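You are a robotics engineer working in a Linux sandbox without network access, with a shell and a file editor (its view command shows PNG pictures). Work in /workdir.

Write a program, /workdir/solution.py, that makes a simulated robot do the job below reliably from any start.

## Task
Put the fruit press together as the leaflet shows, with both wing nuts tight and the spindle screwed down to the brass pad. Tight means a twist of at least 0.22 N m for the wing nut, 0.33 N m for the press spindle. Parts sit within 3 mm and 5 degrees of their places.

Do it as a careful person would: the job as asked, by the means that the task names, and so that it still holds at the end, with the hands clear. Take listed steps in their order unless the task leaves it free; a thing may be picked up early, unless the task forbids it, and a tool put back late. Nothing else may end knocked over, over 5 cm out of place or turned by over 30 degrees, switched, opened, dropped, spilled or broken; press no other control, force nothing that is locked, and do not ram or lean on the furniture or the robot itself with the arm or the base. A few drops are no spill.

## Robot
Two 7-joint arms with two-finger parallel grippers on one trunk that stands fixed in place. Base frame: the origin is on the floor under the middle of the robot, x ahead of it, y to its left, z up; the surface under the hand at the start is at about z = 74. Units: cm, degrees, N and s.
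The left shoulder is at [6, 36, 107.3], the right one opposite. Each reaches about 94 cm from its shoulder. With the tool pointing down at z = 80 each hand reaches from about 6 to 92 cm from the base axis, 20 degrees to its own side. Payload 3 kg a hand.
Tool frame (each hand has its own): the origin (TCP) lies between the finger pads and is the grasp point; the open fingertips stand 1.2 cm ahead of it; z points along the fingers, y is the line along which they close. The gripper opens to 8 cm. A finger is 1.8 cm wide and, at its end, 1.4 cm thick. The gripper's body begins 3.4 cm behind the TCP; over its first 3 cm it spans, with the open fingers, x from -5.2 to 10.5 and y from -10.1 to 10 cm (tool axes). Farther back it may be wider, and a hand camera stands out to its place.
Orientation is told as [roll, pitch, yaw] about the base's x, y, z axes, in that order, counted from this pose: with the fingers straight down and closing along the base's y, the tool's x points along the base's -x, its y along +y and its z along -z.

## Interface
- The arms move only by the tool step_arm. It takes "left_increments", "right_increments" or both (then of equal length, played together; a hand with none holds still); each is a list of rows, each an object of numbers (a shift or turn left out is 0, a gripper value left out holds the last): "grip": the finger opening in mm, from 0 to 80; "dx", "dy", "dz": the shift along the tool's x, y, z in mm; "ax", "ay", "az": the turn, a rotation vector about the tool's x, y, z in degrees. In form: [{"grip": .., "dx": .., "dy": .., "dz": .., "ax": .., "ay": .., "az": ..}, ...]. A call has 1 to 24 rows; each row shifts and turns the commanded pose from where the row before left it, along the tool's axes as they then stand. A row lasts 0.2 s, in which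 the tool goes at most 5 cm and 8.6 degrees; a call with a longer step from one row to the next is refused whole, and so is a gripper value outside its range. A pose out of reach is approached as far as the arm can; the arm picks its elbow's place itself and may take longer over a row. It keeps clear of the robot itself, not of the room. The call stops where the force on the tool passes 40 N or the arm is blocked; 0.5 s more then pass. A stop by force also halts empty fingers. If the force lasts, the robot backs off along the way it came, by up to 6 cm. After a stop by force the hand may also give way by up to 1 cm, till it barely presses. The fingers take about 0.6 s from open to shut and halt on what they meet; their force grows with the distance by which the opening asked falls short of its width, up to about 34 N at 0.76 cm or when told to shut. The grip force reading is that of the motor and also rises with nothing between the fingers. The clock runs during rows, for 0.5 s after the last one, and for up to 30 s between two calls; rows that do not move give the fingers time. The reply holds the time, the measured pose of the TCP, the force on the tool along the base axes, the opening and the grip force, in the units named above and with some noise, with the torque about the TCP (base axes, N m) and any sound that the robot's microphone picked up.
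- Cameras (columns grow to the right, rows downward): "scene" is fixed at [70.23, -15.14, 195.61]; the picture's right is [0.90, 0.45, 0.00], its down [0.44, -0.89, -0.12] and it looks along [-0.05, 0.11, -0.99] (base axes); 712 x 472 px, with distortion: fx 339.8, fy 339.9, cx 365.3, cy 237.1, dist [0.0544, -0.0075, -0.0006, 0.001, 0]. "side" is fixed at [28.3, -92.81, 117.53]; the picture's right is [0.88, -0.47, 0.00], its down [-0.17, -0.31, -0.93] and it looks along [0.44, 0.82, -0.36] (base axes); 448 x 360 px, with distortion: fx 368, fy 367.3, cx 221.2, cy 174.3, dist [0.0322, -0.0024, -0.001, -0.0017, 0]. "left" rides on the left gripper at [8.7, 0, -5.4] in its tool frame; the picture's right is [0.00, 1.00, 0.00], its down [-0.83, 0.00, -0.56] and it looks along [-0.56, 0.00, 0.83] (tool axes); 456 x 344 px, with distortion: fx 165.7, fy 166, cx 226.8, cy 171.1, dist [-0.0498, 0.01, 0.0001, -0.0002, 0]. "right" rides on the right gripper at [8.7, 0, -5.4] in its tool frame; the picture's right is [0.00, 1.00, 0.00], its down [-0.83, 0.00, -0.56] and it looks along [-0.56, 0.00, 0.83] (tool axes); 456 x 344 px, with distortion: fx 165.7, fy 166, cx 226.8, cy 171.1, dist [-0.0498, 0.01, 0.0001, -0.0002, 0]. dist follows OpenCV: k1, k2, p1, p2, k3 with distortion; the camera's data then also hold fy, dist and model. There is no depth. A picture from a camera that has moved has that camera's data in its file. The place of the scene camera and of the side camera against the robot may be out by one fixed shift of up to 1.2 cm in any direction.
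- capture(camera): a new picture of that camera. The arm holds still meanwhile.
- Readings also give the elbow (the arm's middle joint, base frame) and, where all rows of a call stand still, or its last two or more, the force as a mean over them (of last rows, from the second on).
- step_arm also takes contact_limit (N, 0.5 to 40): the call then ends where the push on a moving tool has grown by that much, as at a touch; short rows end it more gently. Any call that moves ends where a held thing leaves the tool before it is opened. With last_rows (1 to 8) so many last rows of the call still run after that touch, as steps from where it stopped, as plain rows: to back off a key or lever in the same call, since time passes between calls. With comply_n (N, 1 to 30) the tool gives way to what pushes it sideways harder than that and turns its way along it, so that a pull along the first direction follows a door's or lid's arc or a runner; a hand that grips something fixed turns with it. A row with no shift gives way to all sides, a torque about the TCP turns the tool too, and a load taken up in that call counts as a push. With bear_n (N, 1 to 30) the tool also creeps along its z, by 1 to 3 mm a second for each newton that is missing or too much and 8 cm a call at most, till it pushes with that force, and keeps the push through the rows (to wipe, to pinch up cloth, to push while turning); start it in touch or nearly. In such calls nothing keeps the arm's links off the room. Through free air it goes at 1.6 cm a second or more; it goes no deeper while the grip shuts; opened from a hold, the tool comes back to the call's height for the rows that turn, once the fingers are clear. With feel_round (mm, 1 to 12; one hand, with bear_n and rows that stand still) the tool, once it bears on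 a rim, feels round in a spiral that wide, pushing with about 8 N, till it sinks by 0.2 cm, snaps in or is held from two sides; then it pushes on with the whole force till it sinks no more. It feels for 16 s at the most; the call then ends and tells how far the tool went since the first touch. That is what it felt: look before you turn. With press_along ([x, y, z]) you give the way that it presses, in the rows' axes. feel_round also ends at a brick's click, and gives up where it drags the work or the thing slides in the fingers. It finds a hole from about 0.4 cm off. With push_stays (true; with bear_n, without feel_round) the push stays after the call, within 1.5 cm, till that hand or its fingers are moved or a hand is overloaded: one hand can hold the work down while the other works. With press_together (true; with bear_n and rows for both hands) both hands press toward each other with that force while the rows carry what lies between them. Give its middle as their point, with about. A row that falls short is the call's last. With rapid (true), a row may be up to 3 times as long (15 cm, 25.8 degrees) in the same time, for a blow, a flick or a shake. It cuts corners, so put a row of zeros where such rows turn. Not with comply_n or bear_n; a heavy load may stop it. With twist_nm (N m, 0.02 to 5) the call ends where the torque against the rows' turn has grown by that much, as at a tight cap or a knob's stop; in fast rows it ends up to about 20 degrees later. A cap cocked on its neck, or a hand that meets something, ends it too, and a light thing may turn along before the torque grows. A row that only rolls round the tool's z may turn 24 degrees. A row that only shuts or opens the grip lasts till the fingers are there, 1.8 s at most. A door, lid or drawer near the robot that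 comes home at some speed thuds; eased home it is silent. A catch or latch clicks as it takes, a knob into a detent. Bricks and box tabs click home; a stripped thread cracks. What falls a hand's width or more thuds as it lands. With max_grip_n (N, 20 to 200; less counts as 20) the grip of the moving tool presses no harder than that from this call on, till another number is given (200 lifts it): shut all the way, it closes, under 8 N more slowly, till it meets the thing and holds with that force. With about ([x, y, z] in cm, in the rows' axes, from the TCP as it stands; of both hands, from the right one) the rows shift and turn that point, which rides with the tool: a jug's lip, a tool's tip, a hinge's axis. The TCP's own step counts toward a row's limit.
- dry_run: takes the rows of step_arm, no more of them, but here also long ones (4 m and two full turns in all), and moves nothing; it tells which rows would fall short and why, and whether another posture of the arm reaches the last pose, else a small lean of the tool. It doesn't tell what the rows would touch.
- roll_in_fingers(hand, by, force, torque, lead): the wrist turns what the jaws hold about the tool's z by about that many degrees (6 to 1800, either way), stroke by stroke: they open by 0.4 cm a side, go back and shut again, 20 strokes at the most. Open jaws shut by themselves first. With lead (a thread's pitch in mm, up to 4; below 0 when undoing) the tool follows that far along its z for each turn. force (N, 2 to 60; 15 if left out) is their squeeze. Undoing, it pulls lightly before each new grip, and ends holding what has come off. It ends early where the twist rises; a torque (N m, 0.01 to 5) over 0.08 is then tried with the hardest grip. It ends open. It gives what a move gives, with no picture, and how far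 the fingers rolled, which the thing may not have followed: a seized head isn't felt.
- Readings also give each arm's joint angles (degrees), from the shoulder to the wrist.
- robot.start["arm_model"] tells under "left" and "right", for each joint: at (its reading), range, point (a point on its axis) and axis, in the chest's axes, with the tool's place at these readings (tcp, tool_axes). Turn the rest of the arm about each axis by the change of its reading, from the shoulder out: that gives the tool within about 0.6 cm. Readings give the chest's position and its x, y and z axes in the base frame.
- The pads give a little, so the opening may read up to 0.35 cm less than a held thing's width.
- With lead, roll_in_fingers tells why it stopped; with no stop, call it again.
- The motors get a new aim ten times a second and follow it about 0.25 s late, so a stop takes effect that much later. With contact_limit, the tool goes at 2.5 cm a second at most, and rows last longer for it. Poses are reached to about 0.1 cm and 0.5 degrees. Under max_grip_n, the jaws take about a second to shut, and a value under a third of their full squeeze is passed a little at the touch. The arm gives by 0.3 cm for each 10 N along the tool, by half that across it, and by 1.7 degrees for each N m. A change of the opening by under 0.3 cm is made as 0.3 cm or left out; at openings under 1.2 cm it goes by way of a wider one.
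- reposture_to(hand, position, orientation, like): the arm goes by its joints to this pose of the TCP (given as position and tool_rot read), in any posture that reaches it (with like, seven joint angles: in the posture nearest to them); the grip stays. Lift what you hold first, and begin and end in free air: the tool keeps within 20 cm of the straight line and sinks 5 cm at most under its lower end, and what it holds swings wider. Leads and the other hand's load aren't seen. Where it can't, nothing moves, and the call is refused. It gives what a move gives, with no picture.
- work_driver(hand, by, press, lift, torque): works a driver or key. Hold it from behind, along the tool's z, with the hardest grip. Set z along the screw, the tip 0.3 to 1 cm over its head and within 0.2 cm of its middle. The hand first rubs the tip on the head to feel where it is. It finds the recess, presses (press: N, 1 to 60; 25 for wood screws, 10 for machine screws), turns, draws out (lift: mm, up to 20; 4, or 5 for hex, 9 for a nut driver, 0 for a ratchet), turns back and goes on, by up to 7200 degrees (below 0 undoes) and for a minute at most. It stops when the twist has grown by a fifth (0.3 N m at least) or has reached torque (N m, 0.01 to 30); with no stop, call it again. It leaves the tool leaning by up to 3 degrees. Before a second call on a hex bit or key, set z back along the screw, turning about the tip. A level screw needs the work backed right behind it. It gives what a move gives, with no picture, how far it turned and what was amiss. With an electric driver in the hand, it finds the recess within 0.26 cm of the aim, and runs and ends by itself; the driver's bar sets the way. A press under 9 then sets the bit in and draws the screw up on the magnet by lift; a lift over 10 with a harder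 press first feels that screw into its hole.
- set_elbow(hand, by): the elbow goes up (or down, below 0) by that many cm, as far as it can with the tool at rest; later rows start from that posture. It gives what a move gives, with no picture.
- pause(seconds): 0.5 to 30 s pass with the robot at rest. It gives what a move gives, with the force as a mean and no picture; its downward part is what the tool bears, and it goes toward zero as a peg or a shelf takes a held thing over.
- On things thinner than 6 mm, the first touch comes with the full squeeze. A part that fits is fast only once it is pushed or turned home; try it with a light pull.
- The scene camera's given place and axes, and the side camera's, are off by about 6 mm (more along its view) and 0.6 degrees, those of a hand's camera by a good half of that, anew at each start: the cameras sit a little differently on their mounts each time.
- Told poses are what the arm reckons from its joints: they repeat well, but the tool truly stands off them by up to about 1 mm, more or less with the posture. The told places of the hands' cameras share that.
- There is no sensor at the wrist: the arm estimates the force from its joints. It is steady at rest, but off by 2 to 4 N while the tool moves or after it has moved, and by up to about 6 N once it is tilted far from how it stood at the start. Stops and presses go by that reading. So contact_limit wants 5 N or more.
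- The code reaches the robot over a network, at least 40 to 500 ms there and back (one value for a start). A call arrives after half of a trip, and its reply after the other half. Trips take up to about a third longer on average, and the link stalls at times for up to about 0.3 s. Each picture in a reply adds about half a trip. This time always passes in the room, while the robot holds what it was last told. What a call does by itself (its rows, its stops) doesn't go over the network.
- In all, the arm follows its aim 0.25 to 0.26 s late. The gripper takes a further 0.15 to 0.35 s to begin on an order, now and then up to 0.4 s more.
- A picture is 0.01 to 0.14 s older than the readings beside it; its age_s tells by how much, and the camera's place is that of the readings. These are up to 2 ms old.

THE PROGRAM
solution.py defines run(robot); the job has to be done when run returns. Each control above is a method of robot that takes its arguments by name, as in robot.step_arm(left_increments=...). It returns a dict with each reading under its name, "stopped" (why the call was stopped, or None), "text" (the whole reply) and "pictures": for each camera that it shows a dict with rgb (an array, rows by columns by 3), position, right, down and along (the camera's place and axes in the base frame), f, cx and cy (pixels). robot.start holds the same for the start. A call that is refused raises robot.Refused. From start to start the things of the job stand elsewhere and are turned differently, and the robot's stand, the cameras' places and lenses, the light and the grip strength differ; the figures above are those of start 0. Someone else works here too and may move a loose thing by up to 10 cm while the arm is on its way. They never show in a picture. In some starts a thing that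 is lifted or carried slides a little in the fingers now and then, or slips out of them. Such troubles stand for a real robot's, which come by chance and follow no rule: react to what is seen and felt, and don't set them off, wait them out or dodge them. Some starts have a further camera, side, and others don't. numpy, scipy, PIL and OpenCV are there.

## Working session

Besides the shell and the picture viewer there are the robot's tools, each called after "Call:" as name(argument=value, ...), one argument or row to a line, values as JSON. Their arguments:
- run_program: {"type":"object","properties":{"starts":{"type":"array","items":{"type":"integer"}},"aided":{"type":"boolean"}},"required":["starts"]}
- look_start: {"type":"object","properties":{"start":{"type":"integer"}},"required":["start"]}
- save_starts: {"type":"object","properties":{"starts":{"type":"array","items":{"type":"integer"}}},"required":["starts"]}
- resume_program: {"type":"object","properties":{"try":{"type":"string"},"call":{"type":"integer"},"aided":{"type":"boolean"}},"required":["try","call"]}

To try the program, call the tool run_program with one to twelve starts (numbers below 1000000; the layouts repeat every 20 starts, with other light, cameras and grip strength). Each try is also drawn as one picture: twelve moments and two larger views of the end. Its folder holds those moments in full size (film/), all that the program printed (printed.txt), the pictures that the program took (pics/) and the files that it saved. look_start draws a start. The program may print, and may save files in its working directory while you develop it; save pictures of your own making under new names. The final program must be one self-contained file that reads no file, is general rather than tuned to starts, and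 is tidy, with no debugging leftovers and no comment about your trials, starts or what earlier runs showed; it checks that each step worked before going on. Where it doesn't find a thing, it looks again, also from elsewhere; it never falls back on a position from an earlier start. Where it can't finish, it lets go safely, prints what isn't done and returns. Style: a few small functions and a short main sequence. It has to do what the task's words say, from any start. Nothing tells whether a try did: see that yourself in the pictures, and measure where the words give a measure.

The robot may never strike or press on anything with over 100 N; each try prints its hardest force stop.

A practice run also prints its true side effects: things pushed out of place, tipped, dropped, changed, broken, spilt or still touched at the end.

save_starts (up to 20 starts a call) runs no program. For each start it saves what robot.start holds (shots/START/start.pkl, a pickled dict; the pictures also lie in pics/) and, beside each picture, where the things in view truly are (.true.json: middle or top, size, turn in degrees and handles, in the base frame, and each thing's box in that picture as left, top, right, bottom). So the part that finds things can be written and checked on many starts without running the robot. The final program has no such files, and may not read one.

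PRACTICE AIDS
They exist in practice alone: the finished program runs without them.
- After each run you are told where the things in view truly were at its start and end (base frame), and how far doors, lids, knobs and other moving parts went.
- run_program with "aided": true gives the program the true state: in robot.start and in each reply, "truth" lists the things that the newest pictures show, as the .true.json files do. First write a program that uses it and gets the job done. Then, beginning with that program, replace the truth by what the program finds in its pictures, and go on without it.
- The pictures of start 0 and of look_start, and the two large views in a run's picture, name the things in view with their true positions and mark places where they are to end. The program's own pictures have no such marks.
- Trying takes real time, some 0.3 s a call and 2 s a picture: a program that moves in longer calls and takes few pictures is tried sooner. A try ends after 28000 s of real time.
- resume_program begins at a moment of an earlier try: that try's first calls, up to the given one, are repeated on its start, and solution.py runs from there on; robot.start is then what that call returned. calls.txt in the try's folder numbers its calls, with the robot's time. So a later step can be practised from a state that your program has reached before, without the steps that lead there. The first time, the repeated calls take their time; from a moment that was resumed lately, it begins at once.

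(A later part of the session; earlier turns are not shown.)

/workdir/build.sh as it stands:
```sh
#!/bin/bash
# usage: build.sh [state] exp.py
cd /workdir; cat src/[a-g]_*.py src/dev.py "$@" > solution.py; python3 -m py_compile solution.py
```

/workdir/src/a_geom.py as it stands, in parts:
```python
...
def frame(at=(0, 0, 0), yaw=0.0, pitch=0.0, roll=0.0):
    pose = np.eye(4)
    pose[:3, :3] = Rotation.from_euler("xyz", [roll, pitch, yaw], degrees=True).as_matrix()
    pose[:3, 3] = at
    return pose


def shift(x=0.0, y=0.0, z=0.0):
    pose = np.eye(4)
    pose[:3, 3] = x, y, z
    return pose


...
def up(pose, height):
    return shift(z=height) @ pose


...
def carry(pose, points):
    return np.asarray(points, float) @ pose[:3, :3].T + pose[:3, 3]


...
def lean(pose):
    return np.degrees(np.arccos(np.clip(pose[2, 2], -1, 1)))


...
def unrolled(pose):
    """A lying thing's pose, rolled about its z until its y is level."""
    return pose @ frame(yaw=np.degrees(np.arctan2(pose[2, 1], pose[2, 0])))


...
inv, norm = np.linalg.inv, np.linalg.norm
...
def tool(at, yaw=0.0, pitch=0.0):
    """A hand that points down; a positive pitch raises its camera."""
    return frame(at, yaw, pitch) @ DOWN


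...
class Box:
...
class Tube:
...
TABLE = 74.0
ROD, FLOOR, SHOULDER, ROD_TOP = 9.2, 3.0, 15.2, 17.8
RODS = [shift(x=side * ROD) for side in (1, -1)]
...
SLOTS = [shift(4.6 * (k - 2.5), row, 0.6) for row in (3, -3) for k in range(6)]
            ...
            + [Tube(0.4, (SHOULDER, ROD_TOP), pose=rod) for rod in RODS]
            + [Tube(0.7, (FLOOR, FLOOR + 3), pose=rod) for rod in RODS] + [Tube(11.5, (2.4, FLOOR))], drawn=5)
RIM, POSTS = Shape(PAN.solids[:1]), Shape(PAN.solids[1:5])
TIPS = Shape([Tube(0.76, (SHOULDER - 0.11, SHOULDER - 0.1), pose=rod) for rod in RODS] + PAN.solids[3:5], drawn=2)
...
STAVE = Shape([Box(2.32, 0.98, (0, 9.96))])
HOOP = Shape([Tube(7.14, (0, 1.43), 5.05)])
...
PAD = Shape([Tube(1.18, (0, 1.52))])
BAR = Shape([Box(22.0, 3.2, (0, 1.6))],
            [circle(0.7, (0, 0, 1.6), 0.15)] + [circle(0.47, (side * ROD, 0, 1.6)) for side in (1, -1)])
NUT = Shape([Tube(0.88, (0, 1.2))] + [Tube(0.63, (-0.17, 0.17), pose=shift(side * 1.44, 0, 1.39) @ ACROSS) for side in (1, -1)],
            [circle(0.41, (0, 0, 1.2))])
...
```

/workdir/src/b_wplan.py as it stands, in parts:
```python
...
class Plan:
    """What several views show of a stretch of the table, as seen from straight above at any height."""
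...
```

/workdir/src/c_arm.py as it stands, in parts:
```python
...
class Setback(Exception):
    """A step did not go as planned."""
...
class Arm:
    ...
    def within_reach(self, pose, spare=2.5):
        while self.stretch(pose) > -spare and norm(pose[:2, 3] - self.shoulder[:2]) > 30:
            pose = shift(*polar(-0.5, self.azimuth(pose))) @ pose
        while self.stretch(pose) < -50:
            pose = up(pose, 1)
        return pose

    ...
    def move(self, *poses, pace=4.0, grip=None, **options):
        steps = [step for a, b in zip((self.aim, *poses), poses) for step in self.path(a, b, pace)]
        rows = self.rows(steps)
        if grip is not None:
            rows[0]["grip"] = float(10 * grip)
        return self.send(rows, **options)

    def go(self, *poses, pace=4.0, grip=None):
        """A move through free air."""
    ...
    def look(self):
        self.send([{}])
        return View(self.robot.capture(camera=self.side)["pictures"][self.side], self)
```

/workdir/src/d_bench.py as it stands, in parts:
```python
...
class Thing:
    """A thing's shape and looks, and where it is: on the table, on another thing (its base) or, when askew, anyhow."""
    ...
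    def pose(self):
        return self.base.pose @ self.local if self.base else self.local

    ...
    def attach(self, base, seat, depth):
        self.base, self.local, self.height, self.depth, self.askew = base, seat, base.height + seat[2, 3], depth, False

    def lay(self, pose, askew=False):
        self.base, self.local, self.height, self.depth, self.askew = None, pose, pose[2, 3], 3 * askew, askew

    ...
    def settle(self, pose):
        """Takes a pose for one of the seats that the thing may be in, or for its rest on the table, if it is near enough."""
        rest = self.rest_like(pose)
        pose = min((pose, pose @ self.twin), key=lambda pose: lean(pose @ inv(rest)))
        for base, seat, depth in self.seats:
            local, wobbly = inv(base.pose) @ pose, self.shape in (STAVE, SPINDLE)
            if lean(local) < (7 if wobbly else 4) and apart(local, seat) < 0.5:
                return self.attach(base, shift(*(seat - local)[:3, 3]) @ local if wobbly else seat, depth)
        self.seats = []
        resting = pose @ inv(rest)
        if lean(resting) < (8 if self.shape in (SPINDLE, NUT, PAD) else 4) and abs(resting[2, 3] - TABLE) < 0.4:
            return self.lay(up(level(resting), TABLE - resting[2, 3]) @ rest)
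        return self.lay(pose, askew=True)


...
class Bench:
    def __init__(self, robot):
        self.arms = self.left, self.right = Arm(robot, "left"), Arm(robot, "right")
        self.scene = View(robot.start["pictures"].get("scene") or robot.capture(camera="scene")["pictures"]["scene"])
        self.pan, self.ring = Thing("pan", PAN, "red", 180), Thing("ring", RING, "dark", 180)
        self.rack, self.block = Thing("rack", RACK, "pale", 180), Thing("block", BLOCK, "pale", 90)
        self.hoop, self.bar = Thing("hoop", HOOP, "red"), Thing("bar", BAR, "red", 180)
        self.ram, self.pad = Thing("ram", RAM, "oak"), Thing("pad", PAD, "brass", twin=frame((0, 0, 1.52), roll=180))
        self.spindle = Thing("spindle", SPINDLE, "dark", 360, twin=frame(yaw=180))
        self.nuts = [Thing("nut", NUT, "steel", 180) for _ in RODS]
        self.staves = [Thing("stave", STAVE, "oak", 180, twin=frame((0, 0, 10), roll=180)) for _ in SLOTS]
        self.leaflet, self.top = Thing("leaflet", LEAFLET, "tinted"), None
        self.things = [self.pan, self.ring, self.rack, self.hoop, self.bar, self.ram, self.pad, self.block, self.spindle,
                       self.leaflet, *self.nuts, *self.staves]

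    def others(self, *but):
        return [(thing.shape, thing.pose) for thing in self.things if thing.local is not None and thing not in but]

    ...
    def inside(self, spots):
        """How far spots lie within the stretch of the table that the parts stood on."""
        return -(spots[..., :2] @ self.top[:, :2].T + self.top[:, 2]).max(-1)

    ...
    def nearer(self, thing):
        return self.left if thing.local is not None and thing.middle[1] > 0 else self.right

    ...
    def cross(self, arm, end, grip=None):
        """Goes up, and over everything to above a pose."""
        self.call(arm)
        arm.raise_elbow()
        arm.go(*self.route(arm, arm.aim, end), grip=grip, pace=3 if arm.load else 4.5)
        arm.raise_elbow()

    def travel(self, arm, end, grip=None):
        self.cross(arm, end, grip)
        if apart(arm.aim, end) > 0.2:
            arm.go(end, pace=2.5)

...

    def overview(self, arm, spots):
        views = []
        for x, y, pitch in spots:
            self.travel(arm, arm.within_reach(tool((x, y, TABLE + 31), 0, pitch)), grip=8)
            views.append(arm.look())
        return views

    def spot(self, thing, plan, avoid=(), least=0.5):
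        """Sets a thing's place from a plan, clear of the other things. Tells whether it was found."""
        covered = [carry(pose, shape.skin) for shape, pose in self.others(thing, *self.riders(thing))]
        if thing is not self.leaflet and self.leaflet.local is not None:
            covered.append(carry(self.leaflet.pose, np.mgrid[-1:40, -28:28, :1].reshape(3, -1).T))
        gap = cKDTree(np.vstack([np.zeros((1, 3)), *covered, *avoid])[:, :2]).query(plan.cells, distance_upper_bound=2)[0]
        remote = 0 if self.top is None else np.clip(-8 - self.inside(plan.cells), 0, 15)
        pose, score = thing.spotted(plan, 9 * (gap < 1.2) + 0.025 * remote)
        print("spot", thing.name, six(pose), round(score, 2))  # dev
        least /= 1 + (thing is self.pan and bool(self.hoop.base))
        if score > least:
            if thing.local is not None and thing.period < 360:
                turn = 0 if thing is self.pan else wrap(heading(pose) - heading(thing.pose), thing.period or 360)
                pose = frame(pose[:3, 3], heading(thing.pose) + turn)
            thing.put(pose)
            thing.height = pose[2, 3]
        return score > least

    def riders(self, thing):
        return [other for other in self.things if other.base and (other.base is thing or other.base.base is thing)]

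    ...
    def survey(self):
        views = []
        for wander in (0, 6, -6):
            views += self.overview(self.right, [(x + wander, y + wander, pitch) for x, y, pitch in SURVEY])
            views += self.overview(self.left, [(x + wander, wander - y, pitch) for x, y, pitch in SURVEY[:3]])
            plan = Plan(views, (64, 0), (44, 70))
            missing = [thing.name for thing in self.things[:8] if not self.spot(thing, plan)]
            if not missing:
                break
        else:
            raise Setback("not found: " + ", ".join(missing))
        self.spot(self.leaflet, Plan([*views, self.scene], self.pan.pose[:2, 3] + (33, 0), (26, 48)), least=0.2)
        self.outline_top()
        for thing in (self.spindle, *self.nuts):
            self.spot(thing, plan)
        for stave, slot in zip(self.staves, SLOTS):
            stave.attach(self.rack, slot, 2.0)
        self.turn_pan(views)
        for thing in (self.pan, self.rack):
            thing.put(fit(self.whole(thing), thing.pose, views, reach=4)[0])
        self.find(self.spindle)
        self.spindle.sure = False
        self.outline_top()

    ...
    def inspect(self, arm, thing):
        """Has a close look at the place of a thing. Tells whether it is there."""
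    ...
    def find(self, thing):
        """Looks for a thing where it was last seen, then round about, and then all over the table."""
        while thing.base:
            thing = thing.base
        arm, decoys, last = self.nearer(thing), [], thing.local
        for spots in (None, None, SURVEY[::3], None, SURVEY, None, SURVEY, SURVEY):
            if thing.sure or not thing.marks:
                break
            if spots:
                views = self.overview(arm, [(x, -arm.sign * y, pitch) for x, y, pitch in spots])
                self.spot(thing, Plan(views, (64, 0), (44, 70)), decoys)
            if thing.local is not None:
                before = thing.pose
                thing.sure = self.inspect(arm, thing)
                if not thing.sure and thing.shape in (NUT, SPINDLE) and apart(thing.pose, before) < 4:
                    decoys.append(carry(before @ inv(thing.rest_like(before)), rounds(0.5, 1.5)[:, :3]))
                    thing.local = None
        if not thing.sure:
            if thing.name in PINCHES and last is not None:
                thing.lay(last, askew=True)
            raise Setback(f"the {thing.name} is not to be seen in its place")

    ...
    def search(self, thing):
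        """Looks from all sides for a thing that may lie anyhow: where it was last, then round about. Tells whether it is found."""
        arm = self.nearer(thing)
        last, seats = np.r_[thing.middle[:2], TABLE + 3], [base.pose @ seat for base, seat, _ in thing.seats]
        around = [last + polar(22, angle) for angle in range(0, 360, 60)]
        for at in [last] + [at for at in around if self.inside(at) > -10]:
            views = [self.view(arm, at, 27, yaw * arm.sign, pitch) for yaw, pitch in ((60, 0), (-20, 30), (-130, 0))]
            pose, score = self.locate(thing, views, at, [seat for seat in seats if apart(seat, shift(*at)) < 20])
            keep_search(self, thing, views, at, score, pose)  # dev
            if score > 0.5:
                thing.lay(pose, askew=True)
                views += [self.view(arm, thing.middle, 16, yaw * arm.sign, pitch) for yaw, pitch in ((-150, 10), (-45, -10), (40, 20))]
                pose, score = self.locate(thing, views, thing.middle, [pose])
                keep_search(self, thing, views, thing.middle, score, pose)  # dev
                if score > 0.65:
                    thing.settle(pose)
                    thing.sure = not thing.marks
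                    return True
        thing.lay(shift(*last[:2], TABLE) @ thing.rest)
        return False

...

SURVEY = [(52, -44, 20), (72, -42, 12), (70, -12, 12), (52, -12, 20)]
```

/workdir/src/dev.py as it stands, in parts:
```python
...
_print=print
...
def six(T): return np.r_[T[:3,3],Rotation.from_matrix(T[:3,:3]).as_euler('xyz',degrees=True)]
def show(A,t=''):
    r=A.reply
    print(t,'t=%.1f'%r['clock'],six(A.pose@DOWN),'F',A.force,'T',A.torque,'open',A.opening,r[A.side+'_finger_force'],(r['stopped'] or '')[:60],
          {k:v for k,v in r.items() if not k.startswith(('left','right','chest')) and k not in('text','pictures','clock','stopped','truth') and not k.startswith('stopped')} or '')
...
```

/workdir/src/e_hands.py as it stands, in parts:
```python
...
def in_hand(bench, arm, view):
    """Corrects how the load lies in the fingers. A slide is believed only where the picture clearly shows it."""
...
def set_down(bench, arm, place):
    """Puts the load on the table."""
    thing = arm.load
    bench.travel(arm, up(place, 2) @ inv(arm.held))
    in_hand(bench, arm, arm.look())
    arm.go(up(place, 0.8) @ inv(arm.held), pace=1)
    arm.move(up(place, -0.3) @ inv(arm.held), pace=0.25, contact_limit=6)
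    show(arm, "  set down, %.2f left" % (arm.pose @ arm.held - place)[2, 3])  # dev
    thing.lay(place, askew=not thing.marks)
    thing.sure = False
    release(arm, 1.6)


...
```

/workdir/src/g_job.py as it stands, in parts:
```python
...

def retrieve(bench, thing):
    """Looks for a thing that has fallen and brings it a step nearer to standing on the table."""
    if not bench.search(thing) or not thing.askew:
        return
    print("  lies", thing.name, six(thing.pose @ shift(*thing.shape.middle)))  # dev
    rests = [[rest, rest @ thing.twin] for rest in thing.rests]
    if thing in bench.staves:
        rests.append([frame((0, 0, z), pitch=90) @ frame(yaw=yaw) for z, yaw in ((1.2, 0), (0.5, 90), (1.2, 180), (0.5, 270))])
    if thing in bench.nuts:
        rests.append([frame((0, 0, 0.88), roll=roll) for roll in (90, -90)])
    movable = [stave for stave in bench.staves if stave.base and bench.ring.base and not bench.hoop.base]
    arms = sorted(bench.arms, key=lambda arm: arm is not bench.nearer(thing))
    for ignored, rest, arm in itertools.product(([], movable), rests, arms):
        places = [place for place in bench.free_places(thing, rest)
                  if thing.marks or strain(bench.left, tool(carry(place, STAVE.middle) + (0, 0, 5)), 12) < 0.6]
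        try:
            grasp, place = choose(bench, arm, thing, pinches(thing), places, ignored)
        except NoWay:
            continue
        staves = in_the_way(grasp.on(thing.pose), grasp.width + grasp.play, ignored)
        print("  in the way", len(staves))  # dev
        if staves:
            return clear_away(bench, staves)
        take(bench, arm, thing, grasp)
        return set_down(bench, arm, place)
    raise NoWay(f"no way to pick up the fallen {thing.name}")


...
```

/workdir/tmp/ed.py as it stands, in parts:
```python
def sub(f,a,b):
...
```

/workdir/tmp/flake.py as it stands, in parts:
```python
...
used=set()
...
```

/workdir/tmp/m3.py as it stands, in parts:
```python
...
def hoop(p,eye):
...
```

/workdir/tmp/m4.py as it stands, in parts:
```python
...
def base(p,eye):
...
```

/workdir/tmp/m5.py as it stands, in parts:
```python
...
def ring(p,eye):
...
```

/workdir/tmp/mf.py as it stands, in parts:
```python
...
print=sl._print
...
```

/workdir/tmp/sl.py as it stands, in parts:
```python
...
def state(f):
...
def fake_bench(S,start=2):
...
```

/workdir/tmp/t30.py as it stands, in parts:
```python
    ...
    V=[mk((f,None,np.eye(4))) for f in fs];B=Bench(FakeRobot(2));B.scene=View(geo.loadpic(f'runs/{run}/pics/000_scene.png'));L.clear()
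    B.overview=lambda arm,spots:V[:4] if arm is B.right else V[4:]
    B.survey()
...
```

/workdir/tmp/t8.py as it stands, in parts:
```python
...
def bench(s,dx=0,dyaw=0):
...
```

```bash
cd /workdir; cp -r src src_033; cat tmp/ed.py; cat > tmp/e50.py <<'E'
from ed import sub
sub('a_','''            + [Tube(0.7, (FLOOR, FLOOR + 3), pose=rod) for rod in RODS] + [Tube(11.5, (2.4, FLOOR))], drawn=5)''',
'''            + [Tube(0.7, (FLOOR, FLOOR + 3), pose=rod) for rod in RODS] + [Tube(11.5, (2.4, FLOOR))]
            + [Box(2.4, (side * 12, side * 14.3), (2.5, 4.0)) for side in (1, -1)], drawn=5)''')
sub('d_','''        return [other for other in self.things if other.base and (other.base is thing or other.base.base is thing)]''',
'''        return [rider for other in self.things if other.base is thing for rider in (other, *self.riders(other))]''')
sub('d_','''        self.hoop, self.bar = Thing("hoop", HOOP, "red"), Thing("bar", BAR, "red", 180)''',
'''        self.hoop, self.bar = Thing("hoop", HOOP, "red"), Thing("bar", BAR, "red", 180, twin=frame((0, 0, 1.6), roll=180))''')
sub('d_','''9 * (gap < 1.2) + 0.025 * remote)''','''9 * (gap < (0.7 if thing is self.spindle else 1.2)) + 0.025 * remote)''')
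sub('d_','''        least /= 1 + (thing is self.pan and bool(self.hoop.base))
''','''        least /= 2 if thing is self.pan and self.ring.base else 1
''')
sub('d_','''        for thing in (self.spindle, *self.nuts):
            self.spot(thing, plan)
        for stave, slot in zip(self.staves, SLOTS):
            stave.attach(self.rack, slot, 2.0)
''','''        for stave, slot in zip(self.staves, SLOTS):
            stave.attach(self.rack, slot, 2.0)
        for thing in (self.spindle, *self.nuts):
            self.spot(thing, plan)
''')
sub('d_','''        arm, decoys, last = self.nearer(thing), [], thing.local
        for spots in (None, None, SURVEY[::3], None, SURVEY, None, SURVEY, SURVEY):
            if thing.sure or not thing.marks:
                break
            if spots:
                views = self.overview(arm, [(x, -arm.sign * y, pitch) for x, y, pitch in spots])
                self.spot(thing, Plan(views, (64, 0), (44, 70)), decoys)
            if thing.local is not None:
                before = thing.pose
                thing.sure = self.inspect(arm, thing)
''','''        plan, decoys, last = None, [], thing.local
        for arms in ((), (), [self.nearer(thing)], (), self.arms, (), (), self.arms[::-1], ()):
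            if thing.sure or not thing.marks:
                break
            if arms:
                plan = Plan([view for arm in arms for view in self.overview(arm)], (64, 0), (44, 70))
            if arms or plan and thing.local is None:
                self.spot(thing, plan, decoys)
            if thing.local is not None:
                before = thing.pose
                thing.sure = self.inspect(self.nearer(thing), thing)
''')
sub('d_','''    def overview(self, arm, spots):
        views = []
        for x, y, pitch in spots:
            self.travel(arm, arm.within_reach(tool((x, y, TABLE + 31), 0, pitch)), grip=8)
''','''    def overview(self, arm, wander=0):
        """Pictures of the arm's half of the table, from high above."""
        views = []
        for x, y, pitch in ((52, 44, 20), (72, 42, 12), (70, 12, 12), (52, 12, 20)):
            self.travel(arm, arm.within_reach(tool((x + wander, arm.sign * y + wander, TABLE + 31), 0, pitch)), grip=8)
''')
sub('d_','''            views += self.overview(self.right, [(x + wander, y + wander, pitch) for x, y, pitch in SURVEY])
            views += self.overview(self.left, [(x + wander, wander - y, pitch) for x, y, pitch in SURVEY[:3]])
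''','''            views += self.overview(self.right, wander) + self.overview(self.left, wander)
''')
sub('d_','''

SURVEY = [(52, -44, 20), (72, -42, 12), (70, -12, 12), (52, -12, 20)]
''','''''')
sub('d_','''            if score > 0.5:
''','''            if score > 0.5 and self.inside(pose[:3, 3]) > -14:
''')
sub('d_','''        return self.lay(pose, askew=True)
''','''        return self.lay(unrolled(pose) if self.shape is PAD else pose, askew=True)
''')
sub('e_','''    bench.travel(arm, up(place, 2) @ inv(arm.held))
    in_hand(bench, arm, arm.look())
    arm.go(up(place, 0.8) @ inv(arm.held), pace=1)
    arm.move(up(place, -0.3) @ inv(arm.held), pace=0.25, contact_limit=6)
    show(arm, "  set down, %.2f left" % (arm.pose @ arm.held - place)[2, 3])  # dev
    thing.lay(place, askew=not thing.marks)
''','''    bench.cross(arm, up(place, 2) @ inv(arm.held))
    if not arm.move(up(place, 2) @ inv(arm.held), pace=0.5, contact_limit=10):
        in_hand(bench, arm, arm.look())
    arm.go(up(place, max(0.8, (arm.pose @ arm.held - place)[2, 3] - 1.2)) @ inv(arm.held), pace=1)
    arm.move(up(place, -0.3) @ inv(arm.held), pace=0.25, contact_limit=6)
    show(arm, "  set down, %.2f left" % (arm.pose @ arm.held - place)[2, 3])  # dev
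    thing.settle(arm.pose @ arm.held)
    thing.askew |= not thing.marks
''')
E
python3 tmp/e50.py; grep -n "def set_down" -A16 src/e_hands.py
```

```text
def sub(f,a,b):
    f=[g for g in __import__('glob').glob('/workdir/src/*.py') if g.split('/')[-1].startswith(f)][0]
    s=open(f).read(); assert s.count(a)==1,(f,a,s.count(a)); open(f,'w').write(s.replace(a,b))
265:def set_down(bench, arm, place):
266-    """Puts the load on the table."""
267-    thing = arm.load
268-    bench.cross(arm, up(place, 2) @ inv(arm.held))
269-    if not arm.move(up(place, 2) @ inv(arm.held), pace=0.5, contact_limit=10):
270-        in_hand(bench, arm, arm.look())
271-    arm.go(up(place, max(0.8, (arm.pose @ arm.held - place)[2, 3] - 1.2)) @ inv(arm.held), pace=1)
272-    arm.move(up(place, -0.3) @ inv(arm.held), pace=0.25, contact_limit=6)
273-    show(arm, "  set down, %.2f left" % (arm.pose @ arm.held - place)[2, 3])  # dev
274-    thing.settle(arm.pose @ arm.held)
275-    thing.askew |= not thing.marks
276-    thing.sure = False
277-    release(arm, 1.6)
278-
279-
280-def move_aside(bench, arm, thing, grasps):
281-    """Moves a thing, with this arm or else the other, to a free place on the table where this arm can use one of the grasps."""
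```

```bash
cd /workdir; cat > tmp/e51.py <<'E'
from ed import sub
sub('e_','''    if not arm.move(up(place, 2) @ inv(arm.held), pace=0.5, contact_limit=10):
        in_hand(bench, arm, arm.look())
    arm.go(up(place, max(0.8, (arm.pose @ arm.held - place)[2, 3] - 1.2)) @ inv(arm.held), pace=1)
''','''    if arm.move(up(place, 2) @ inv(arm.held), pace=0.5, contact_limit=12):
        raise Setback(f"the {thing.name} has met something over the table")
    in_hand(bench, arm, arm.look())
    arm.go(up(place, 0.8) @ inv(arm.held), pace=1)
''')
sub('e_','''    thing.settle(arm.pose @ arm.held)
    thing.askew |= not thing.marks
    thing.sure = False
''','''    thing.settle(place)
    thing.sure, thing.askew = False, thing.askew or not thing.marks
''')
sub('g_','''def retrieve(bench, thing):
    """Looks for a thing that has fallen and brings it a step nearer to standing on the table."""
    if not bench.search(thing) or not thing.askew:
        return
    print("  lies", thing.name, six(thing.pose @ shift(*thing.shape.middle)))  # dev
    rests = [[rest, rest @ thing.twin] for rest in thing.rests]
    if thing in bench.staves:
        rests.append([frame((0, 0, z), pitch=90) @ frame(yaw=yaw) for z, yaw in ((1.2, 0), (0.5, 90), (1.2, 180), (0.5, 270))])
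    if thing in bench.nuts:
        rests.append([frame((0, 0, 0.88), roll=roll) for roll in (90, -90)])
''','''def ways_to_rest(thing):
    """Groups of poses in which a fallen thing may be let go on the table, the best first.
    A squat thing drops upright from a lean; from the last group a thing has to be picked up once more."""
    def leaning(angle):
        poses = [frame(pitch=angle) @ frame(yaw=yaw) @ twin for yaw in (0, 90, 180, 270) for twin in (np.eye(4), thing.twin)]
        return [up(pose, -carry(pose, thing.shape.skin)[:, 2].min()) for pose in poses]

    angles = {PAD: (20, 35), NUT: (20, 35, 90), STAVE: (90,)}.get(thing.shape, ())
    return [[rest, rest @ thing.twin] for rest in thing.rests] + [leaning(angle) for angle in angles]


def retrieve(bench, thing):
    """Looks for a thing that has fallen and brings it a step nearer to standing on the table."""
    if not bench.search(thing) or not thing.askew:
        return
    print("  lies", thing.name, six(thing.pose @ shift(*thing.shape.middle)))  # dev
''')
sub('g_','''itertools.product(([], movable), rests, arms)''','''itertools.product(([], movable), ways_to_rest(thing), arms)''')
E
python3 tmp/e51.py; cat > tmp/t43.py <<'E'
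from mf import *
import time
g=sl.__dict__
sl.print=lambda *a,**k:sl._print('   ',*a) if a[0]=='choose' else None
Bench.call=lambda s,a:None;Bench.search=lambda s,t:True
class Done(Exception):pass
def take(b,arm,thing,grasp): pass
def set_down(b,arm,place): print('    place lean',round(lean(place)))
sl.take,sl.set_down=take,set_down
S=state(sorted(glob.glob('runs/033_start19/state_*.txt'))[-1])
def gr(sh,p): return up(p,TABLE-carry(p,sh.skin)[:,2].min())
for name,poses in (('pad',[frame((39.6,-32,0),y,90) for y in (0,60,120)]),
  ('nut',[frame((40,-12,0),y,p,90) for y in (0,70,200) for p in (0,20,-20)]+[frame((40,-12,0),y,0,137) for y in (0,100)])):
  for p in poses:
    B=fake_bench(S,19);th=B.pad if name=='pad' else B.nuts[0]
    for t in B.things:
        if t is not th and t.local is not None and not t.base and norm(t.pose[:2,3]-p[:2,3])<8: t.local=None
    th.settle(gr(th.shape,p));t0=time.time();print(name,six(th.pose),th.askew)
    try: sl.retrieve(B,th)
    except sl.NoWay as e: print('   ',e)
    print('    %.0f s'%(time.time()-t0),flush=True)
E
python3 tmp/t43.py
```

```text
pad [ 39.6  -32.    75.18 180.   -90.     0.  ] True
    choose pad 2.6 [ 40.79 -32.    76.26   0.   -20.   180.  ] [ 60.75 -51.57  75.89   0.    50.    30.  ]
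    place lean 20
    15 s
pad [  39.6   -32.     75.18 -120.    -90.      0.  ] True
    choose pad 2.39 [ 39.8  -31.65  76.26  -0.   -20.    60.  ] [ 60.77 -51.55  75.82   0.    50.    30.  ]
    place lean 160
    9 s
pad [ 39.6  -32.    75.18 -60.   -90.     0.  ] True
    choose pad 2.36 [ 39.   -30.97  76.26   0.   -20.   -60.  ] [ 60.75 -51.57  75.89   0.    50.    30.  ]
    place lean 20
    18 s
nut [ 40.   -12.    74.88  90.     0.     0.  ] True
    choose nut 2.74 [ 40.   -13.78  75.96   0.   -20.    90.  ] [ 60.65 -51.62  76.35   0.    50.    30.  ]
    place lean 20
    5 s
nut [ 40.   -12.    74.88  90.    20.     0.  ] True
    choose nut 2.38 [  39.84  -12.8    75.77    0.     10.   -180.  ] [ 66.49 -51.96  75.66   0.    30.    30.  ]
    place lean 90
    16 s
nut [ 40.   -12.    74.88  90.   -20.     0.  ] True
    choose nut 2.36 [ 39.84 -12.8   75.77  -0.   -10.     0.  ] [ 66.03 -51.74  75.77  -0.    10.    30.  ]
    place lean 90
    14 s
nut [ 40.   -12.    74.88  90.     0.    70.  ] True
    choose nut 2.14 [ 40.65 -12.56  75.73  -0.   -20.    70.  ] [ 41.66 -26.16  75.73  -0.   -20.    60.  ]
    place lean 90
    12 s
nut [ 40.   -12.    74.88  90.    20.    70.  ] True
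    choose nut 2.26 [ 40.65 -12.56  75.73  -0.   -20.    70.  ] [ 60.49 -51.47  76.65  -0.    50.    30.  ]
    place lean 90
    11 s
nut [ 40.   -12.    74.88  90.   -20.    70.  ] True
    choose nut 2.14 [ 40.65 -12.56  75.73  -0.   -20.    70.  ] [57.79 16.   75.78 -0.    0.   90.  ]
    place lean 90
    10 s
nut [  40.    -12.     74.88   90.      0.   -160.  ] True
    choose nut 1.92 [ 39.63 -11.28  75.47   0.   -10.    20.  ] [ 66.01 -52.23  75.47   0.   -10.    30.  ]
    place lean 90
    16 s
nut [  40.    -12.     74.88   90.     20.   -160.  ] True
    choose nut 1.92 [ 39.63 -11.28  75.47   0.   -10.    20.  ] [ 66.2  -52.13  75.47   0.    10.    30.  ]
    place lean 90
    15 s
nut [  40.    -12.     74.88   90.    -20.   -160.  ] True
    choose nut 2.13 [  39.58  -11.3    75.77   -0.     10.   -160.  ] [ 66.28 -51.59  75.66  -0.    30.    30.  ]
    place lean 90
    15 s
nut [ 40.   -12.    75.59 137.     0.     0.  ] True
    choose nut 3.66 [ 40.   -13.28  75.68   0.   -17.    90.  ] [ 66.17 -51.9   75.88   0.    30.    30.  ]
    place lean 90
    9 s
nut [ 40.   -12.    75.59 137.    -0.   100.  ] True
    no way to pick up the fallen nut
    22 s
```

```bash
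cd /workdir; cat > tmp/e52.py <<'E'
from ed import sub
sub('g_','''    A squat thing drops upright from a lean; from the last group a thing has to be picked up once more."""
    def leaning(angle):
        poses = [frame(pitch=angle) @ frame(yaw=yaw) @ twin for yaw in (0, 90, 180, 270) for twin in (np.eye(4), thing.twin)]
        return [up(pose, -carry(pose, thing.shape.skin)[:, 2].min()) for pose in poses]

    angles = {PAD: (20, 35), NUT: (20, 35, 90), STAVE: (90,)}.get(thing.shape, ())
    return [[rest, rest @ thing.twin] for rest in thing.rests] + [leaning(angle) for angle in angles]
''','''    A squat thing drops upright from a lean, and a nut also from the tip of a wing."""
    def leaning(angle, *yaws):
        poses = [frame(pitch=angle) @ frame(yaw=yaw + half) for yaw in yaws for half in (0, 180)]
        return [up(pose, -carry(pose, thing.shape.skin)[:, 2].min()) for pose in poses]

    groups = {PAD: [leaning(20, 0) + leaning(160, 0), leaning(35, 0) + leaning(145, 0)], STAVE: [leaning(90, 0, 90)],
              NUT: [leaning(25, 90), leaning(90, 0), leaning(90, 10, -10), leaning(90, 90)]}
    return [[rest, rest @ thing.twin] for rest in thing.rests] + groups.get(thing.shape, [])
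''')
E
python3 tmp/e52.py; python3 tmp/t43.py
```

```text
pad [ 39.6  -32.    75.18 180.   -90.     0.  ] True
    choose pad 2.6 [ 40.79 -32.    76.26   0.   -20.   180.  ] [ 60.75 -51.57  75.89   0.    50.    30.  ]
    place lean 20
    14 s
pad [  39.6   -32.     75.18 -120.    -90.      0.  ] True
    choose pad 2.39 [ 39.8  -31.65  76.26  -0.   -20.    60.  ] [ 60.77 -51.55  75.82   0.    50.    30.  ]
    place lean 160
    11 s
pad [ 39.6  -32.    75.18 -60.   -90.     0.  ] True
    choose pad 2.36 [ 39.   -30.97  76.26   0.   -20.   -60.  ] [ 60.75 -51.57  75.89   0.    50.    30.  ]
    place lean 20
    19 s
nut [ 40.   -12.    74.88  90.     0.     0.  ] True
    choose nut 2.45 [ 40.   -13.78  75.96   0.   -20.    90.  ] [ 60.57 -51.67  76.44   0.    45.    30.  ]
    place lean 25
    4 s
nut [ 40.   -12.    74.88  90.    20.     0.  ] True
    choose nut 2.75 [ 39.61 -12.8   75.96  -0.   -20.     0.  ] [ 60.66 -51.38  76.81  -0.    50.    30.  ]
    place lean 90
    5 s
nut [ 40.   -12.    74.88  90.   -20.     0.  ] True
    choose nut 4.37 [ 40.   -12.8   76.03   0.     0.   180.  ] [ 60.97 -51.68  76.64   0.    60.    30.  ]
    place lean 90
    10 s
nut [ 40.   -12.    74.88  90.     0.    70.  ] True
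    choose nut 4.25 [ 40.62 -12.64  75.96  -0.   -20.    70.  ] [ 60.76 -51.32  76.64  -0.    60.    30.  ]
    place lean 90
    9 s
nut [ 40.   -12.    74.88  90.    20.    70.  ] True
    choose nut 2.26 [ 40.65 -12.56  75.73  -0.   -20.    70.  ] [ 60.49 -51.47  76.65  -0.    50.    30.  ]
    place lean 90
    3 s
nut [ 40.   -12.    74.88  90.   -20.    70.  ] True
    choose nut 4.89 [  40.75  -12.27   76.03    0.      0.   -110.  ] [ 56.32  27.03  76.64   0.    60.   -60.  ]
    place lean 90
    9 s
nut [  40.    -12.     74.88   90.      0.   -160.  ] True
    choose nut 4.31 [ 39.36 -11.38  75.96   0.   -20.    20.  ] [ 60.97 -51.68  76.64   0.    60.    30.  ]
    place lean 90
    13 s
nut [  40.    -12.     74.88   90.     20.   -160.  ] True
    choose nut 4.28 [  39.73  -11.25   76.03   -0.      0.   -160.  ] [ 60.76 -51.32  76.64  -0.    60.    30.  ]
    place lean 90
    8 s
nut [  40.    -12.     74.88   90.    -20.   -160.  ] True
    choose nut 2.29 [ 39.44 -11.35  75.73   0.   -20.    20.  ] [ 60.7  -51.84  76.65   0.    50.    30.  ]
    place lean 90
    5 s
nut [ 40.   -12.    75.59 137.     0.     0.  ] True
    choose nut 3.66 [ 40.   -13.28  75.68   0.   -17.    90.  ] [ 66.17 -51.9   75.88   0.    30.    30.  ]
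    place lean 90
    5 s
nut [ 40.   -12.    75.59 137.    -0.   100.  ] True
    no way to pick up the fallen nut
    10 s
```

```bash
cd /workdir; sed -i 's/B.overview=lambda arm,spots:/B.overview=lambda arm,w=0:/' tmp/t30.py; (python3 tmp/t30.py 033_start14 032_start14 033_start15 & python3 tmp/t30.py 033_start17 033_start19 032_start12 & python3 tmp/t30.py 032_start13 031_start40 031_start47 & wait) 2>&1 | cut -c1-220; ./build.sh; python3 tmp/flake.py solution.py; nproc
```

```text
033_start14 0.85/1.25(35,-44) 0.70/1.33(65,49) 0.71/1.12(43,40) [ 34.67 -44.33  74.     0.     0.    60.  ] STANDS nut 1.00(32,-9) nut 0.94(56,-36)
032_start13 0.92/1.51(64,-50) 0.71/1.06(78,30) 0.56/1.14(78,24) [ 58.17 -45.35  74.59  -0.   -84.8  145.  ] LYING nut 0.92(52,-9) nut 0.91(47,-31)
033_start17 0.77/1.46(41,-35) 0.66/1.00(65,36) 0.59/1.00(63,22) [ 48.07 -36.64  74.59   0.   -84.8  -10.  ] LYING nut 0.78(44,6) nut 0.59(39,-8)
032_start14 0.84/1.22(35,-44) 0.69/1.26(65,49) 0.65/0.91(58,39) [ 34.67 -44.33  74.     0.     0.    60.  ] STANDS nut 0.99(32,-9) nut 0.92(56,-36)
033_start19 0.94/1.31(49,-53) 0.73/1.28(48,-52) 0.66/0.98(68,34) [ 55.51 -56.76  74.59  -0.   -84.8  -30.  ] LYING nut 1.05(42,-29) nut 0.85(44,-39)
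031_start40 0.65/1.42(80,48) 0.84/1.15(58,-46) 0.64/1.08(87,37) [80.   47.67 74.    0.    0.   85.  ] STANDS nut 0.87(60,-19) nut 0.60(65,-20)
033_start15 0.97/1.86(50,-25) 0.64/0.97(59,24) 0.67/0.90(63,36) [ 50.33 -24.67  74.     0.     0.     0.  ] STANDS nut 1.12(32,-12) nut 1.01(44,-55)
032_start12 0.93/1.71(59,-53) 0.67/1.00(69,26) 0.56/1.07(64,13) [  51.93  -53.97   74.59   -0.    -84.8  -170.  ] LYING nut 1.06(43,-12) nut 0.85(46,-17)
031_start47 0.85/1.30(43,-35) 0.65/0.90(67,38) 0.59/0.91(55,35) [ 36.18 -32.16  74.59  -0.   -84.8  155.  ] LYING nut 0.93(41,-12) nut 0.84(62,-29)
undefined STATE in restore
unused ['ROD', 'lit', 'radii', 'restore', 'run', 'save', 'time', 'x']
long [1028, 1094, 1190, 1266, 1743, 1781, 1782, 1784, 1801, 1804, 1809, 1810, 1815, 1820]
2
```

```bash
cd /workdir; cat > tmp/e53.py <<'E'
from ed import sub
sub('d_','''9 * (gap < (0.7 if thing is self.spindle else 1.2)) + 0.025 * remote)''','''9 * (gap < 1.2) + 0.025 * remote)''')
sub('d_','''        covered = [carry(pose, shape.skin) for shape, pose in self.others(thing, *self.riders(thing))]
''','''        close = [self.block] if thing is self.spindle else self.riders(thing)
        covered = [carry(pose, shape.skin) for shape, pose in self.others(thing, *close)]
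''')
E
python3 tmp/e53.py;  (python3 tmp/t30.py 033_start14 032_start14 033_start15 031_start49 031_start51 & python3 tmp/t30.py 033_start17 033_start19 032_start12 032_start13 031_start40 031_start47 & wait) 2>&1 | cut -c1-220; ./build.sh
```

```text
033_start14 0.88/1.67(34,-44) 0.71/1.12(43,40) 0.58/0.73(27,-45) [ 34. -44.  74.   0.   0.  60.] STANDS nut 1.00(32,-9) nut 0.94(56,-36)
033_start17 0.77/1.46(41,-35) 0.62/0.78(42,-37) 0.46/0.85(35,-38) [ 48.07 -36.64  74.59   0.   -84.8  -10.  ] LYING nut 0.78(44,6) nut 0.59(39,-8)
032_start14 0.87/1.63(34,-44) 0.51/0.94(42,44) 0.81/0.47(29,30) [ 34. -44.  74.   0.   0.  60.] STANDS nut 0.99(32,-9) nut 0.92(56,-36)
033_start19 0.94/1.31(49,-53) 0.73/1.28(48,-52) 0.44/0.87(32,36) [ 55.51 -56.76  74.59  -0.   -84.8  -30.  ] LYING nut 1.05(42,-29) nut 0.85(44,-39)
033_start15 0.97/1.86(50,-25) 0.47/0.88(28,-5) 0.44/0.91(27,38) [ 50.33 -24.67  74.     0.     0.     0.  ] STANDS nut 1.12(32,-12) nut 1.01(44,-55)
032_start12 0.93/1.71(59,-53) 0.44/0.95(37,-8) 0.48/0.78(70,19) [  51.93  -53.97   74.59   -0.    -84.8  -170.  ] LYING nut 1.06(43,-12) nut 0.85(46,-17)
031_start49 0.78/1.41(45,-46) 0.79/1.11(46,-46) 0.46/0.95(37,-7) [ 52.85 -46.    74.59   0.   -84.8    0.  ] LYING nut 0.86(51,-20) nut 0.67(50,-42)
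032_start13 0.92/1.51(64,-50) 0.46/1.12(37,-8) 0.40/1.01(78,19) [ 58.17 -45.35  74.59  -0.   -84.8  145.  ] LYING nut 0.92(52,-9) nut 0.91(47,-31)
031_start51 0.85/1.37(42,-56) 0.82/0.68(43,-54) 0.53/0.69(38,32) [ 49.16 -55.68  74.59  -0.   -84.8    5.  ] LYING nut 1.03(77,-35) nut 0.90(38,-45)
031_start40 0.84/1.15(58,-46) 0.69/0.82(85,41) 0.63/0.71(72,-68) [ 54.24 -39.82  74.59   0.   -84.8  120.  ] LYING nut 0.87(60,-19) nut 0.60(65,-20)
031_start47 0.85/1.30(43,-35) 0.64/0.75(43,-38) 0.56/0.68(31,37) [ 36.18 -32.16  74.59  -0.   -84.8  155.  ] LYING nut 0.93(41,-12) nut 0.84(62,-29)
```

Call:
run_program(
  starts=[112,114,115,117],
)

```text
start 112: the program ran to its end; ended at 1604 s after 983 calls; force stops 0; side effects: none; picture: runs/034_start112/film.png
truly, at the start (base frame, cm): press pan middle [64.6, -5.2, 82.9], turned 88.0 degrees; socket ring middle [66.5, 20.6, 75.0], turned 83.0 degrees; oak stave middle [48.0, 43.9, 79.6], turned -96.0 degrees; oak stave middle [47.5, 39.3, 79.6], turned -96.0 degrees; oak stave middle [47.0, 34.7, 79.6], turned -96.0 degrees; oak stave middle [46.6, 30.2, 79.6], turned -96.0 degrees; oak stave middle [46.1, 25.6, 79.6], turned -96.0 degrees; oak stave middle [45.6, 21.0, 79.6], turned -96.0 degrees; oak stave middle [54.0, 43.2, 79.6], turned -96.0 degrees; oak stave middle [53.5, 38.7, 79.6], turned -96.0 degrees; oak stave middle [53.0, 34.1, 79.6], turned -96.0 degrees; oak stave middle [52.5, 29.5, 79.6], turned -96.0 degrees; oak stave middle [52.0, 24.9, 79.6], turned -96.0 degrees; oak stave middle [51.5, 20.4, 79.6], turned -96.0 degrees; top hoop middle [69.0, -27.7, 74.7], turned 2.0 degrees; beech ram middle [72.3, -47.2, 79.4], turned 15.0 degrees
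truly, at the end (base frame, cm): press pan middle [64.5, -5.1, 82.9], turned 90.0 degrees; socket ring middle [63.3, -5.0, 78.0], turned 90.0 degrees; oak stave middle [59.1, -0.7, 82.4], turned 45.0 degrees; oak stave middle [61.8, 0.8, 82.4], turned 14.0 degrees; oak stave middle [64.9, 0.8, 82.4], turned -15.0 degrees; oak stave middle [67.6, -0.8, 82.4], turned -45.0 degrees; oak stave middle [69.2, -3.5, 82.4], turned -76.0 degrees; oak stave middle [69.1, -6.6, 82.4], turned -106.0 degrees; oak stave middle [57.5, -3.4, 82.4], turned -105.0 degrees; oak stave middle [57.5, -6.5, 82.4], turned -76.0 degrees; oak stave middle [59.0, -9.2, 82.4], turned -45.0 degrees; oak stave middle [61.7, -10.7, 82.4], turned 164.0 degrees; oak stave middle [64.9, -10.8, 82.4], turned 14.0 degrees; oak stave middle [67.5, -9.2, 82.4], turned -136.0 degrees; top hoop middle [63.4, -4.9, 86.9], turned 31.0 degrees; beech ram middle [63.4, -4.8, 82.4], turned 30.0 degrees
Setback with the check of the left camera: the ring is not to be seen in its place.
The press is together.

start 114: the program ran to its end; ended at 1421 s after 796 calls; force stops 0; side effects: none; picture: runs/034_start114/film.png
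truly, at the start (base frame, cm): press pan middle [53.3, 6.0, 82.9], turned -85.0 degrees; socket ring middle [59.6, 46.0, 75.0], turned 56.0 degrees; oak stave middle [34.0, 49.2, 79.6], turned -92.0 degrees; oak stave middle [33.9, 44.6, 79.6], turned -92.0 degrees; oak stave middle [33.7, 40.0, 79.6], turned -92.0 degrees; oak stave middle [33.6, 35.4, 79.6], turned -92.0 degrees; oak stave middle [33.5, 30.8, 79.6], turned -92.0 degrees; oak stave middle [33.3, 26.2, 79.6], turned -92.0 degrees; oak stave middle [40.0, 49.0, 79.6], turned -92.0 degrees; oak stave middle [39.8, 44.4, 79.6], turned -92.0 degrees; oak stave middle [39.7, 39.8, 79.6], turned -92.0 degrees; oak stave middle [39.6, 35.2, 79.6], turned -92.0 degrees; oak stave middle [39.5, 30.6, 79.6], turned -92.0 degrees; oak stave middle [39.3, 26.0, 79.6], turned -92.0 degrees; top hoop middle [57.9, -21.7, 74.7], turned -115.0 degrees; beech ram middle [66.8, -38.4, 79.4], turned -92.0 degrees
truly, at the end (base frame, cm): press pan middle [53.3, 6.0, 82.9], turned -85.0 degrees; socket ring middle [54.4, 6.1, 78.0], turned 95.0 degrees; oak stave middle [49.7, 10.0, 82.4], turned 49.0 degrees; oak stave middle [52.3, 11.7, 82.4], turned 20.0 degrees; oak stave middle [55.4, 12.0, 82.4], turned 170.0 degrees; oak stave middle [58.2, 10.7, 82.4], turned -40.0 degrees; oak stave middle [60.0, 8.2, 82.4], turned -70.0 degrees; oak stave middle [60.2, 5.1, 82.4], turned -100.0 degrees; oak stave middle [48.5, 7.2, 82.4], turned -100.0 degrees; oak stave middle [48.7, 4.1, 82.4], turned -70.0 degrees; oak stave middle [50.5, 1.5, 82.4], turned -40.0 degrees; oak stave middle [53.3, 0.2, 82.4], turned 170.0 degrees; oak stave middle [56.4, 0.5, 82.4], turned 20.0 degrees; oak stave middle [59.0,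 2.3, 82.4], turned -130.0 degrees; top hoop middle [54.3, 6.1, 86.9], turned -95.0 degrees; beech ram middle [54.2, 5.9, 82.4], turned -88.0 degrees
The press is together.

start 115: the program ran to its end; ended at 1238 s after 807 calls; force stops 0; side effects: none; picture: runs/034_start115/film.png
truly, at the start (base frame, cm): press pan middle [48.7, -3.6, 82.9], turned -88.0 degrees; socket ring middle [58.5, 31.3, 75.0], turned -105.0 degrees; oak stave middle [37.6, 39.5, 79.6], turned -93.0 degrees; oak stave middle [37.3, 34.9, 79.6], turned -93.0 degrees; oak stave middle [37.1, 30.3, 79.6], turned -93.0 degrees; oak stave middle [36.9, 25.7, 79.6], turned -93.0 degrees; oak stave middle [36.6, 21.1, 79.6], turned -93.0 degrees; oak stave middle [36.4, 16.5, 79.6], turned -93.0 degrees; oak stave middle [43.6, 39.2, 79.6], turned -93.0 degrees; oak stave middle [43.3, 34.6, 79.6], turned -93.0 degrees; oak stave middle [43.1, 30.0, 79.6], turned -93.0 degrees; oak stave middle [42.9, 25.4, 79.6], turned -93.0 degrees; oak stave middle [42.6, 20.8, 79.6], turned -93.0 degrees; oak stave middle [42.4, 16.2, 79.6], turned -93.0 degrees; top hoop middle [60.4, -26.5, 74.7], turned -1.0 degrees; beech ram middle [60.7, -42.1, 79.4], turned -99.0 degrees
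truly, at the end (base frame, cm): press pan middle [48.7, -3.6, 82.9], turned -88.0 degrees; socket ring middle [49.9, -3.5, 78.0], turned -89.0 degrees; oak stave middle [45.6, 0.6, 82.4], turned 46.0 degrees; oak stave middle [48.2, 2.2, 82.4], turned 16.0 degrees; oak stave middle [51.3, 2.3, 82.4], turned -13.0 degrees; oak stave middle [54.1, 0.8, 82.4], turned -44.0 degrees; oak stave middle [55.6, -1.8, 82.4], turned -74.0 degrees; oak stave middle [55.7, -4.9, 82.4], turned -103.0 degrees; oak stave middle [44.1, -2.1, 82.4], turned -103.0 degrees; oak stave middle [44.2, -5.2, 82.4], turned -74.0 degrees; oak stave middle [45.7, -7.8, 82.4], turned -43.0 degrees; oak stave middle [48.4, -9.3, 82.4], turned -13.0 degrees; oak stave middle [51.6, -9.2, 82.4], turned 17.0 degrees; oak stave middle [54.2, -7.6, 82.4], turned -134.0 degrees; top hoop middle [49.9, -3.6, 86.9], turned 47.0 degrees; beech ram middle [49.8, -3.7, 82.4], turned -97.0 degrees
The press is together.

start 117: the program ran to its end; ended at 1285 s after 858 calls; force stops 0; side effects: none; picture: runs/034_start117/film.png
truly, at the start (base frame, cm): press pan middle [63.0, -4.0, 82.9], turned -75.0 degrees; socket ring middle [63.9, 30.1, 75.0], turned 94.0 degrees; oak stave middle [41.5, 41.8, 79.6], turned -86.0 degrees; oak stave middle [41.8, 37.3, 79.6], turned -86.0 degrees; oak stave middle [42.2, 32.7, 79.6], turned -86.0 degrees; oak stave middle [42.5, 28.1, 79.6], turned -86.0 degrees; oak stave middle [42.9, 23.5, 79.6], turned -86.0 degrees; oak stave middle [43.2, 18.9, 79.6], turned -86.0 degrees; oak stave middle [47.4, 42.3, 79.6], turned -86.0 degrees; oak stave middle [47.8, 37.7, 79.6], turned -86.0 degrees; oak stave middle [48.1, 33.1,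 79.6], turned -86.0 degrees; oak stave middle [48.5, 28.6, 79.6], turned -86.0 degrees; oak stave middle [48.9, 24.0, 79.6], turned -86.0 degrees; oak stave middle [49.2, 19.4, 79.6], turned -86.0 degrees; top hoop middle [72.2, -29.2, 74.7], turned 179.0 degrees; beech ram middle [76.0, -46.8, 79.4], turned 2.0 degrees
truly, at the end (base frame, cm): press pan middle [63.0, -4.0, 82.9], turned -75.0 degrees; socket ring middle [64.1, -3.6, 78.0], turned 104.0 degrees; oak stave middle [61.2, 1.6, 82.4], turned 29.0 degrees; oak stave middle [64.2, 2.3, 82.4], turned -1.0 degrees; oak stave middle [67.2, 1.6, 82.4], turned -31.0 degrees; oak stave middle [69.3, -0.7, 82.4], turned -61.0 degrees; oak stave middle [70.1, -3.8, 82.4], turned -91.0 degrees; oak stave middle [69.3, -6.7, 82.4], turned -121.0 degrees; oak stave middle [58.9, -0.5, 82.4], turned -121.0 degrees; oak stave middle [58.1, -3.5, 82.4], turned -91.0 degrees; oak stave middle [58.9, -6.5, 82.4], turned -60.0 degrees; oak stave middle [61.0, -8.8, 82.4], turned -31.0 degrees; oak stave middle [64.0, -9.7, 82.4], turned -1.0 degrees; oak stave middle [67.0, -8.9, 82.4], turned 29.0 degrees; top hoop middle [64.2, -3.6, 86.9], turned -167.0 degrees; beech ram middle [64.2, -3.6, 82.4], turned 62.0 degrees
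The press is together.
```

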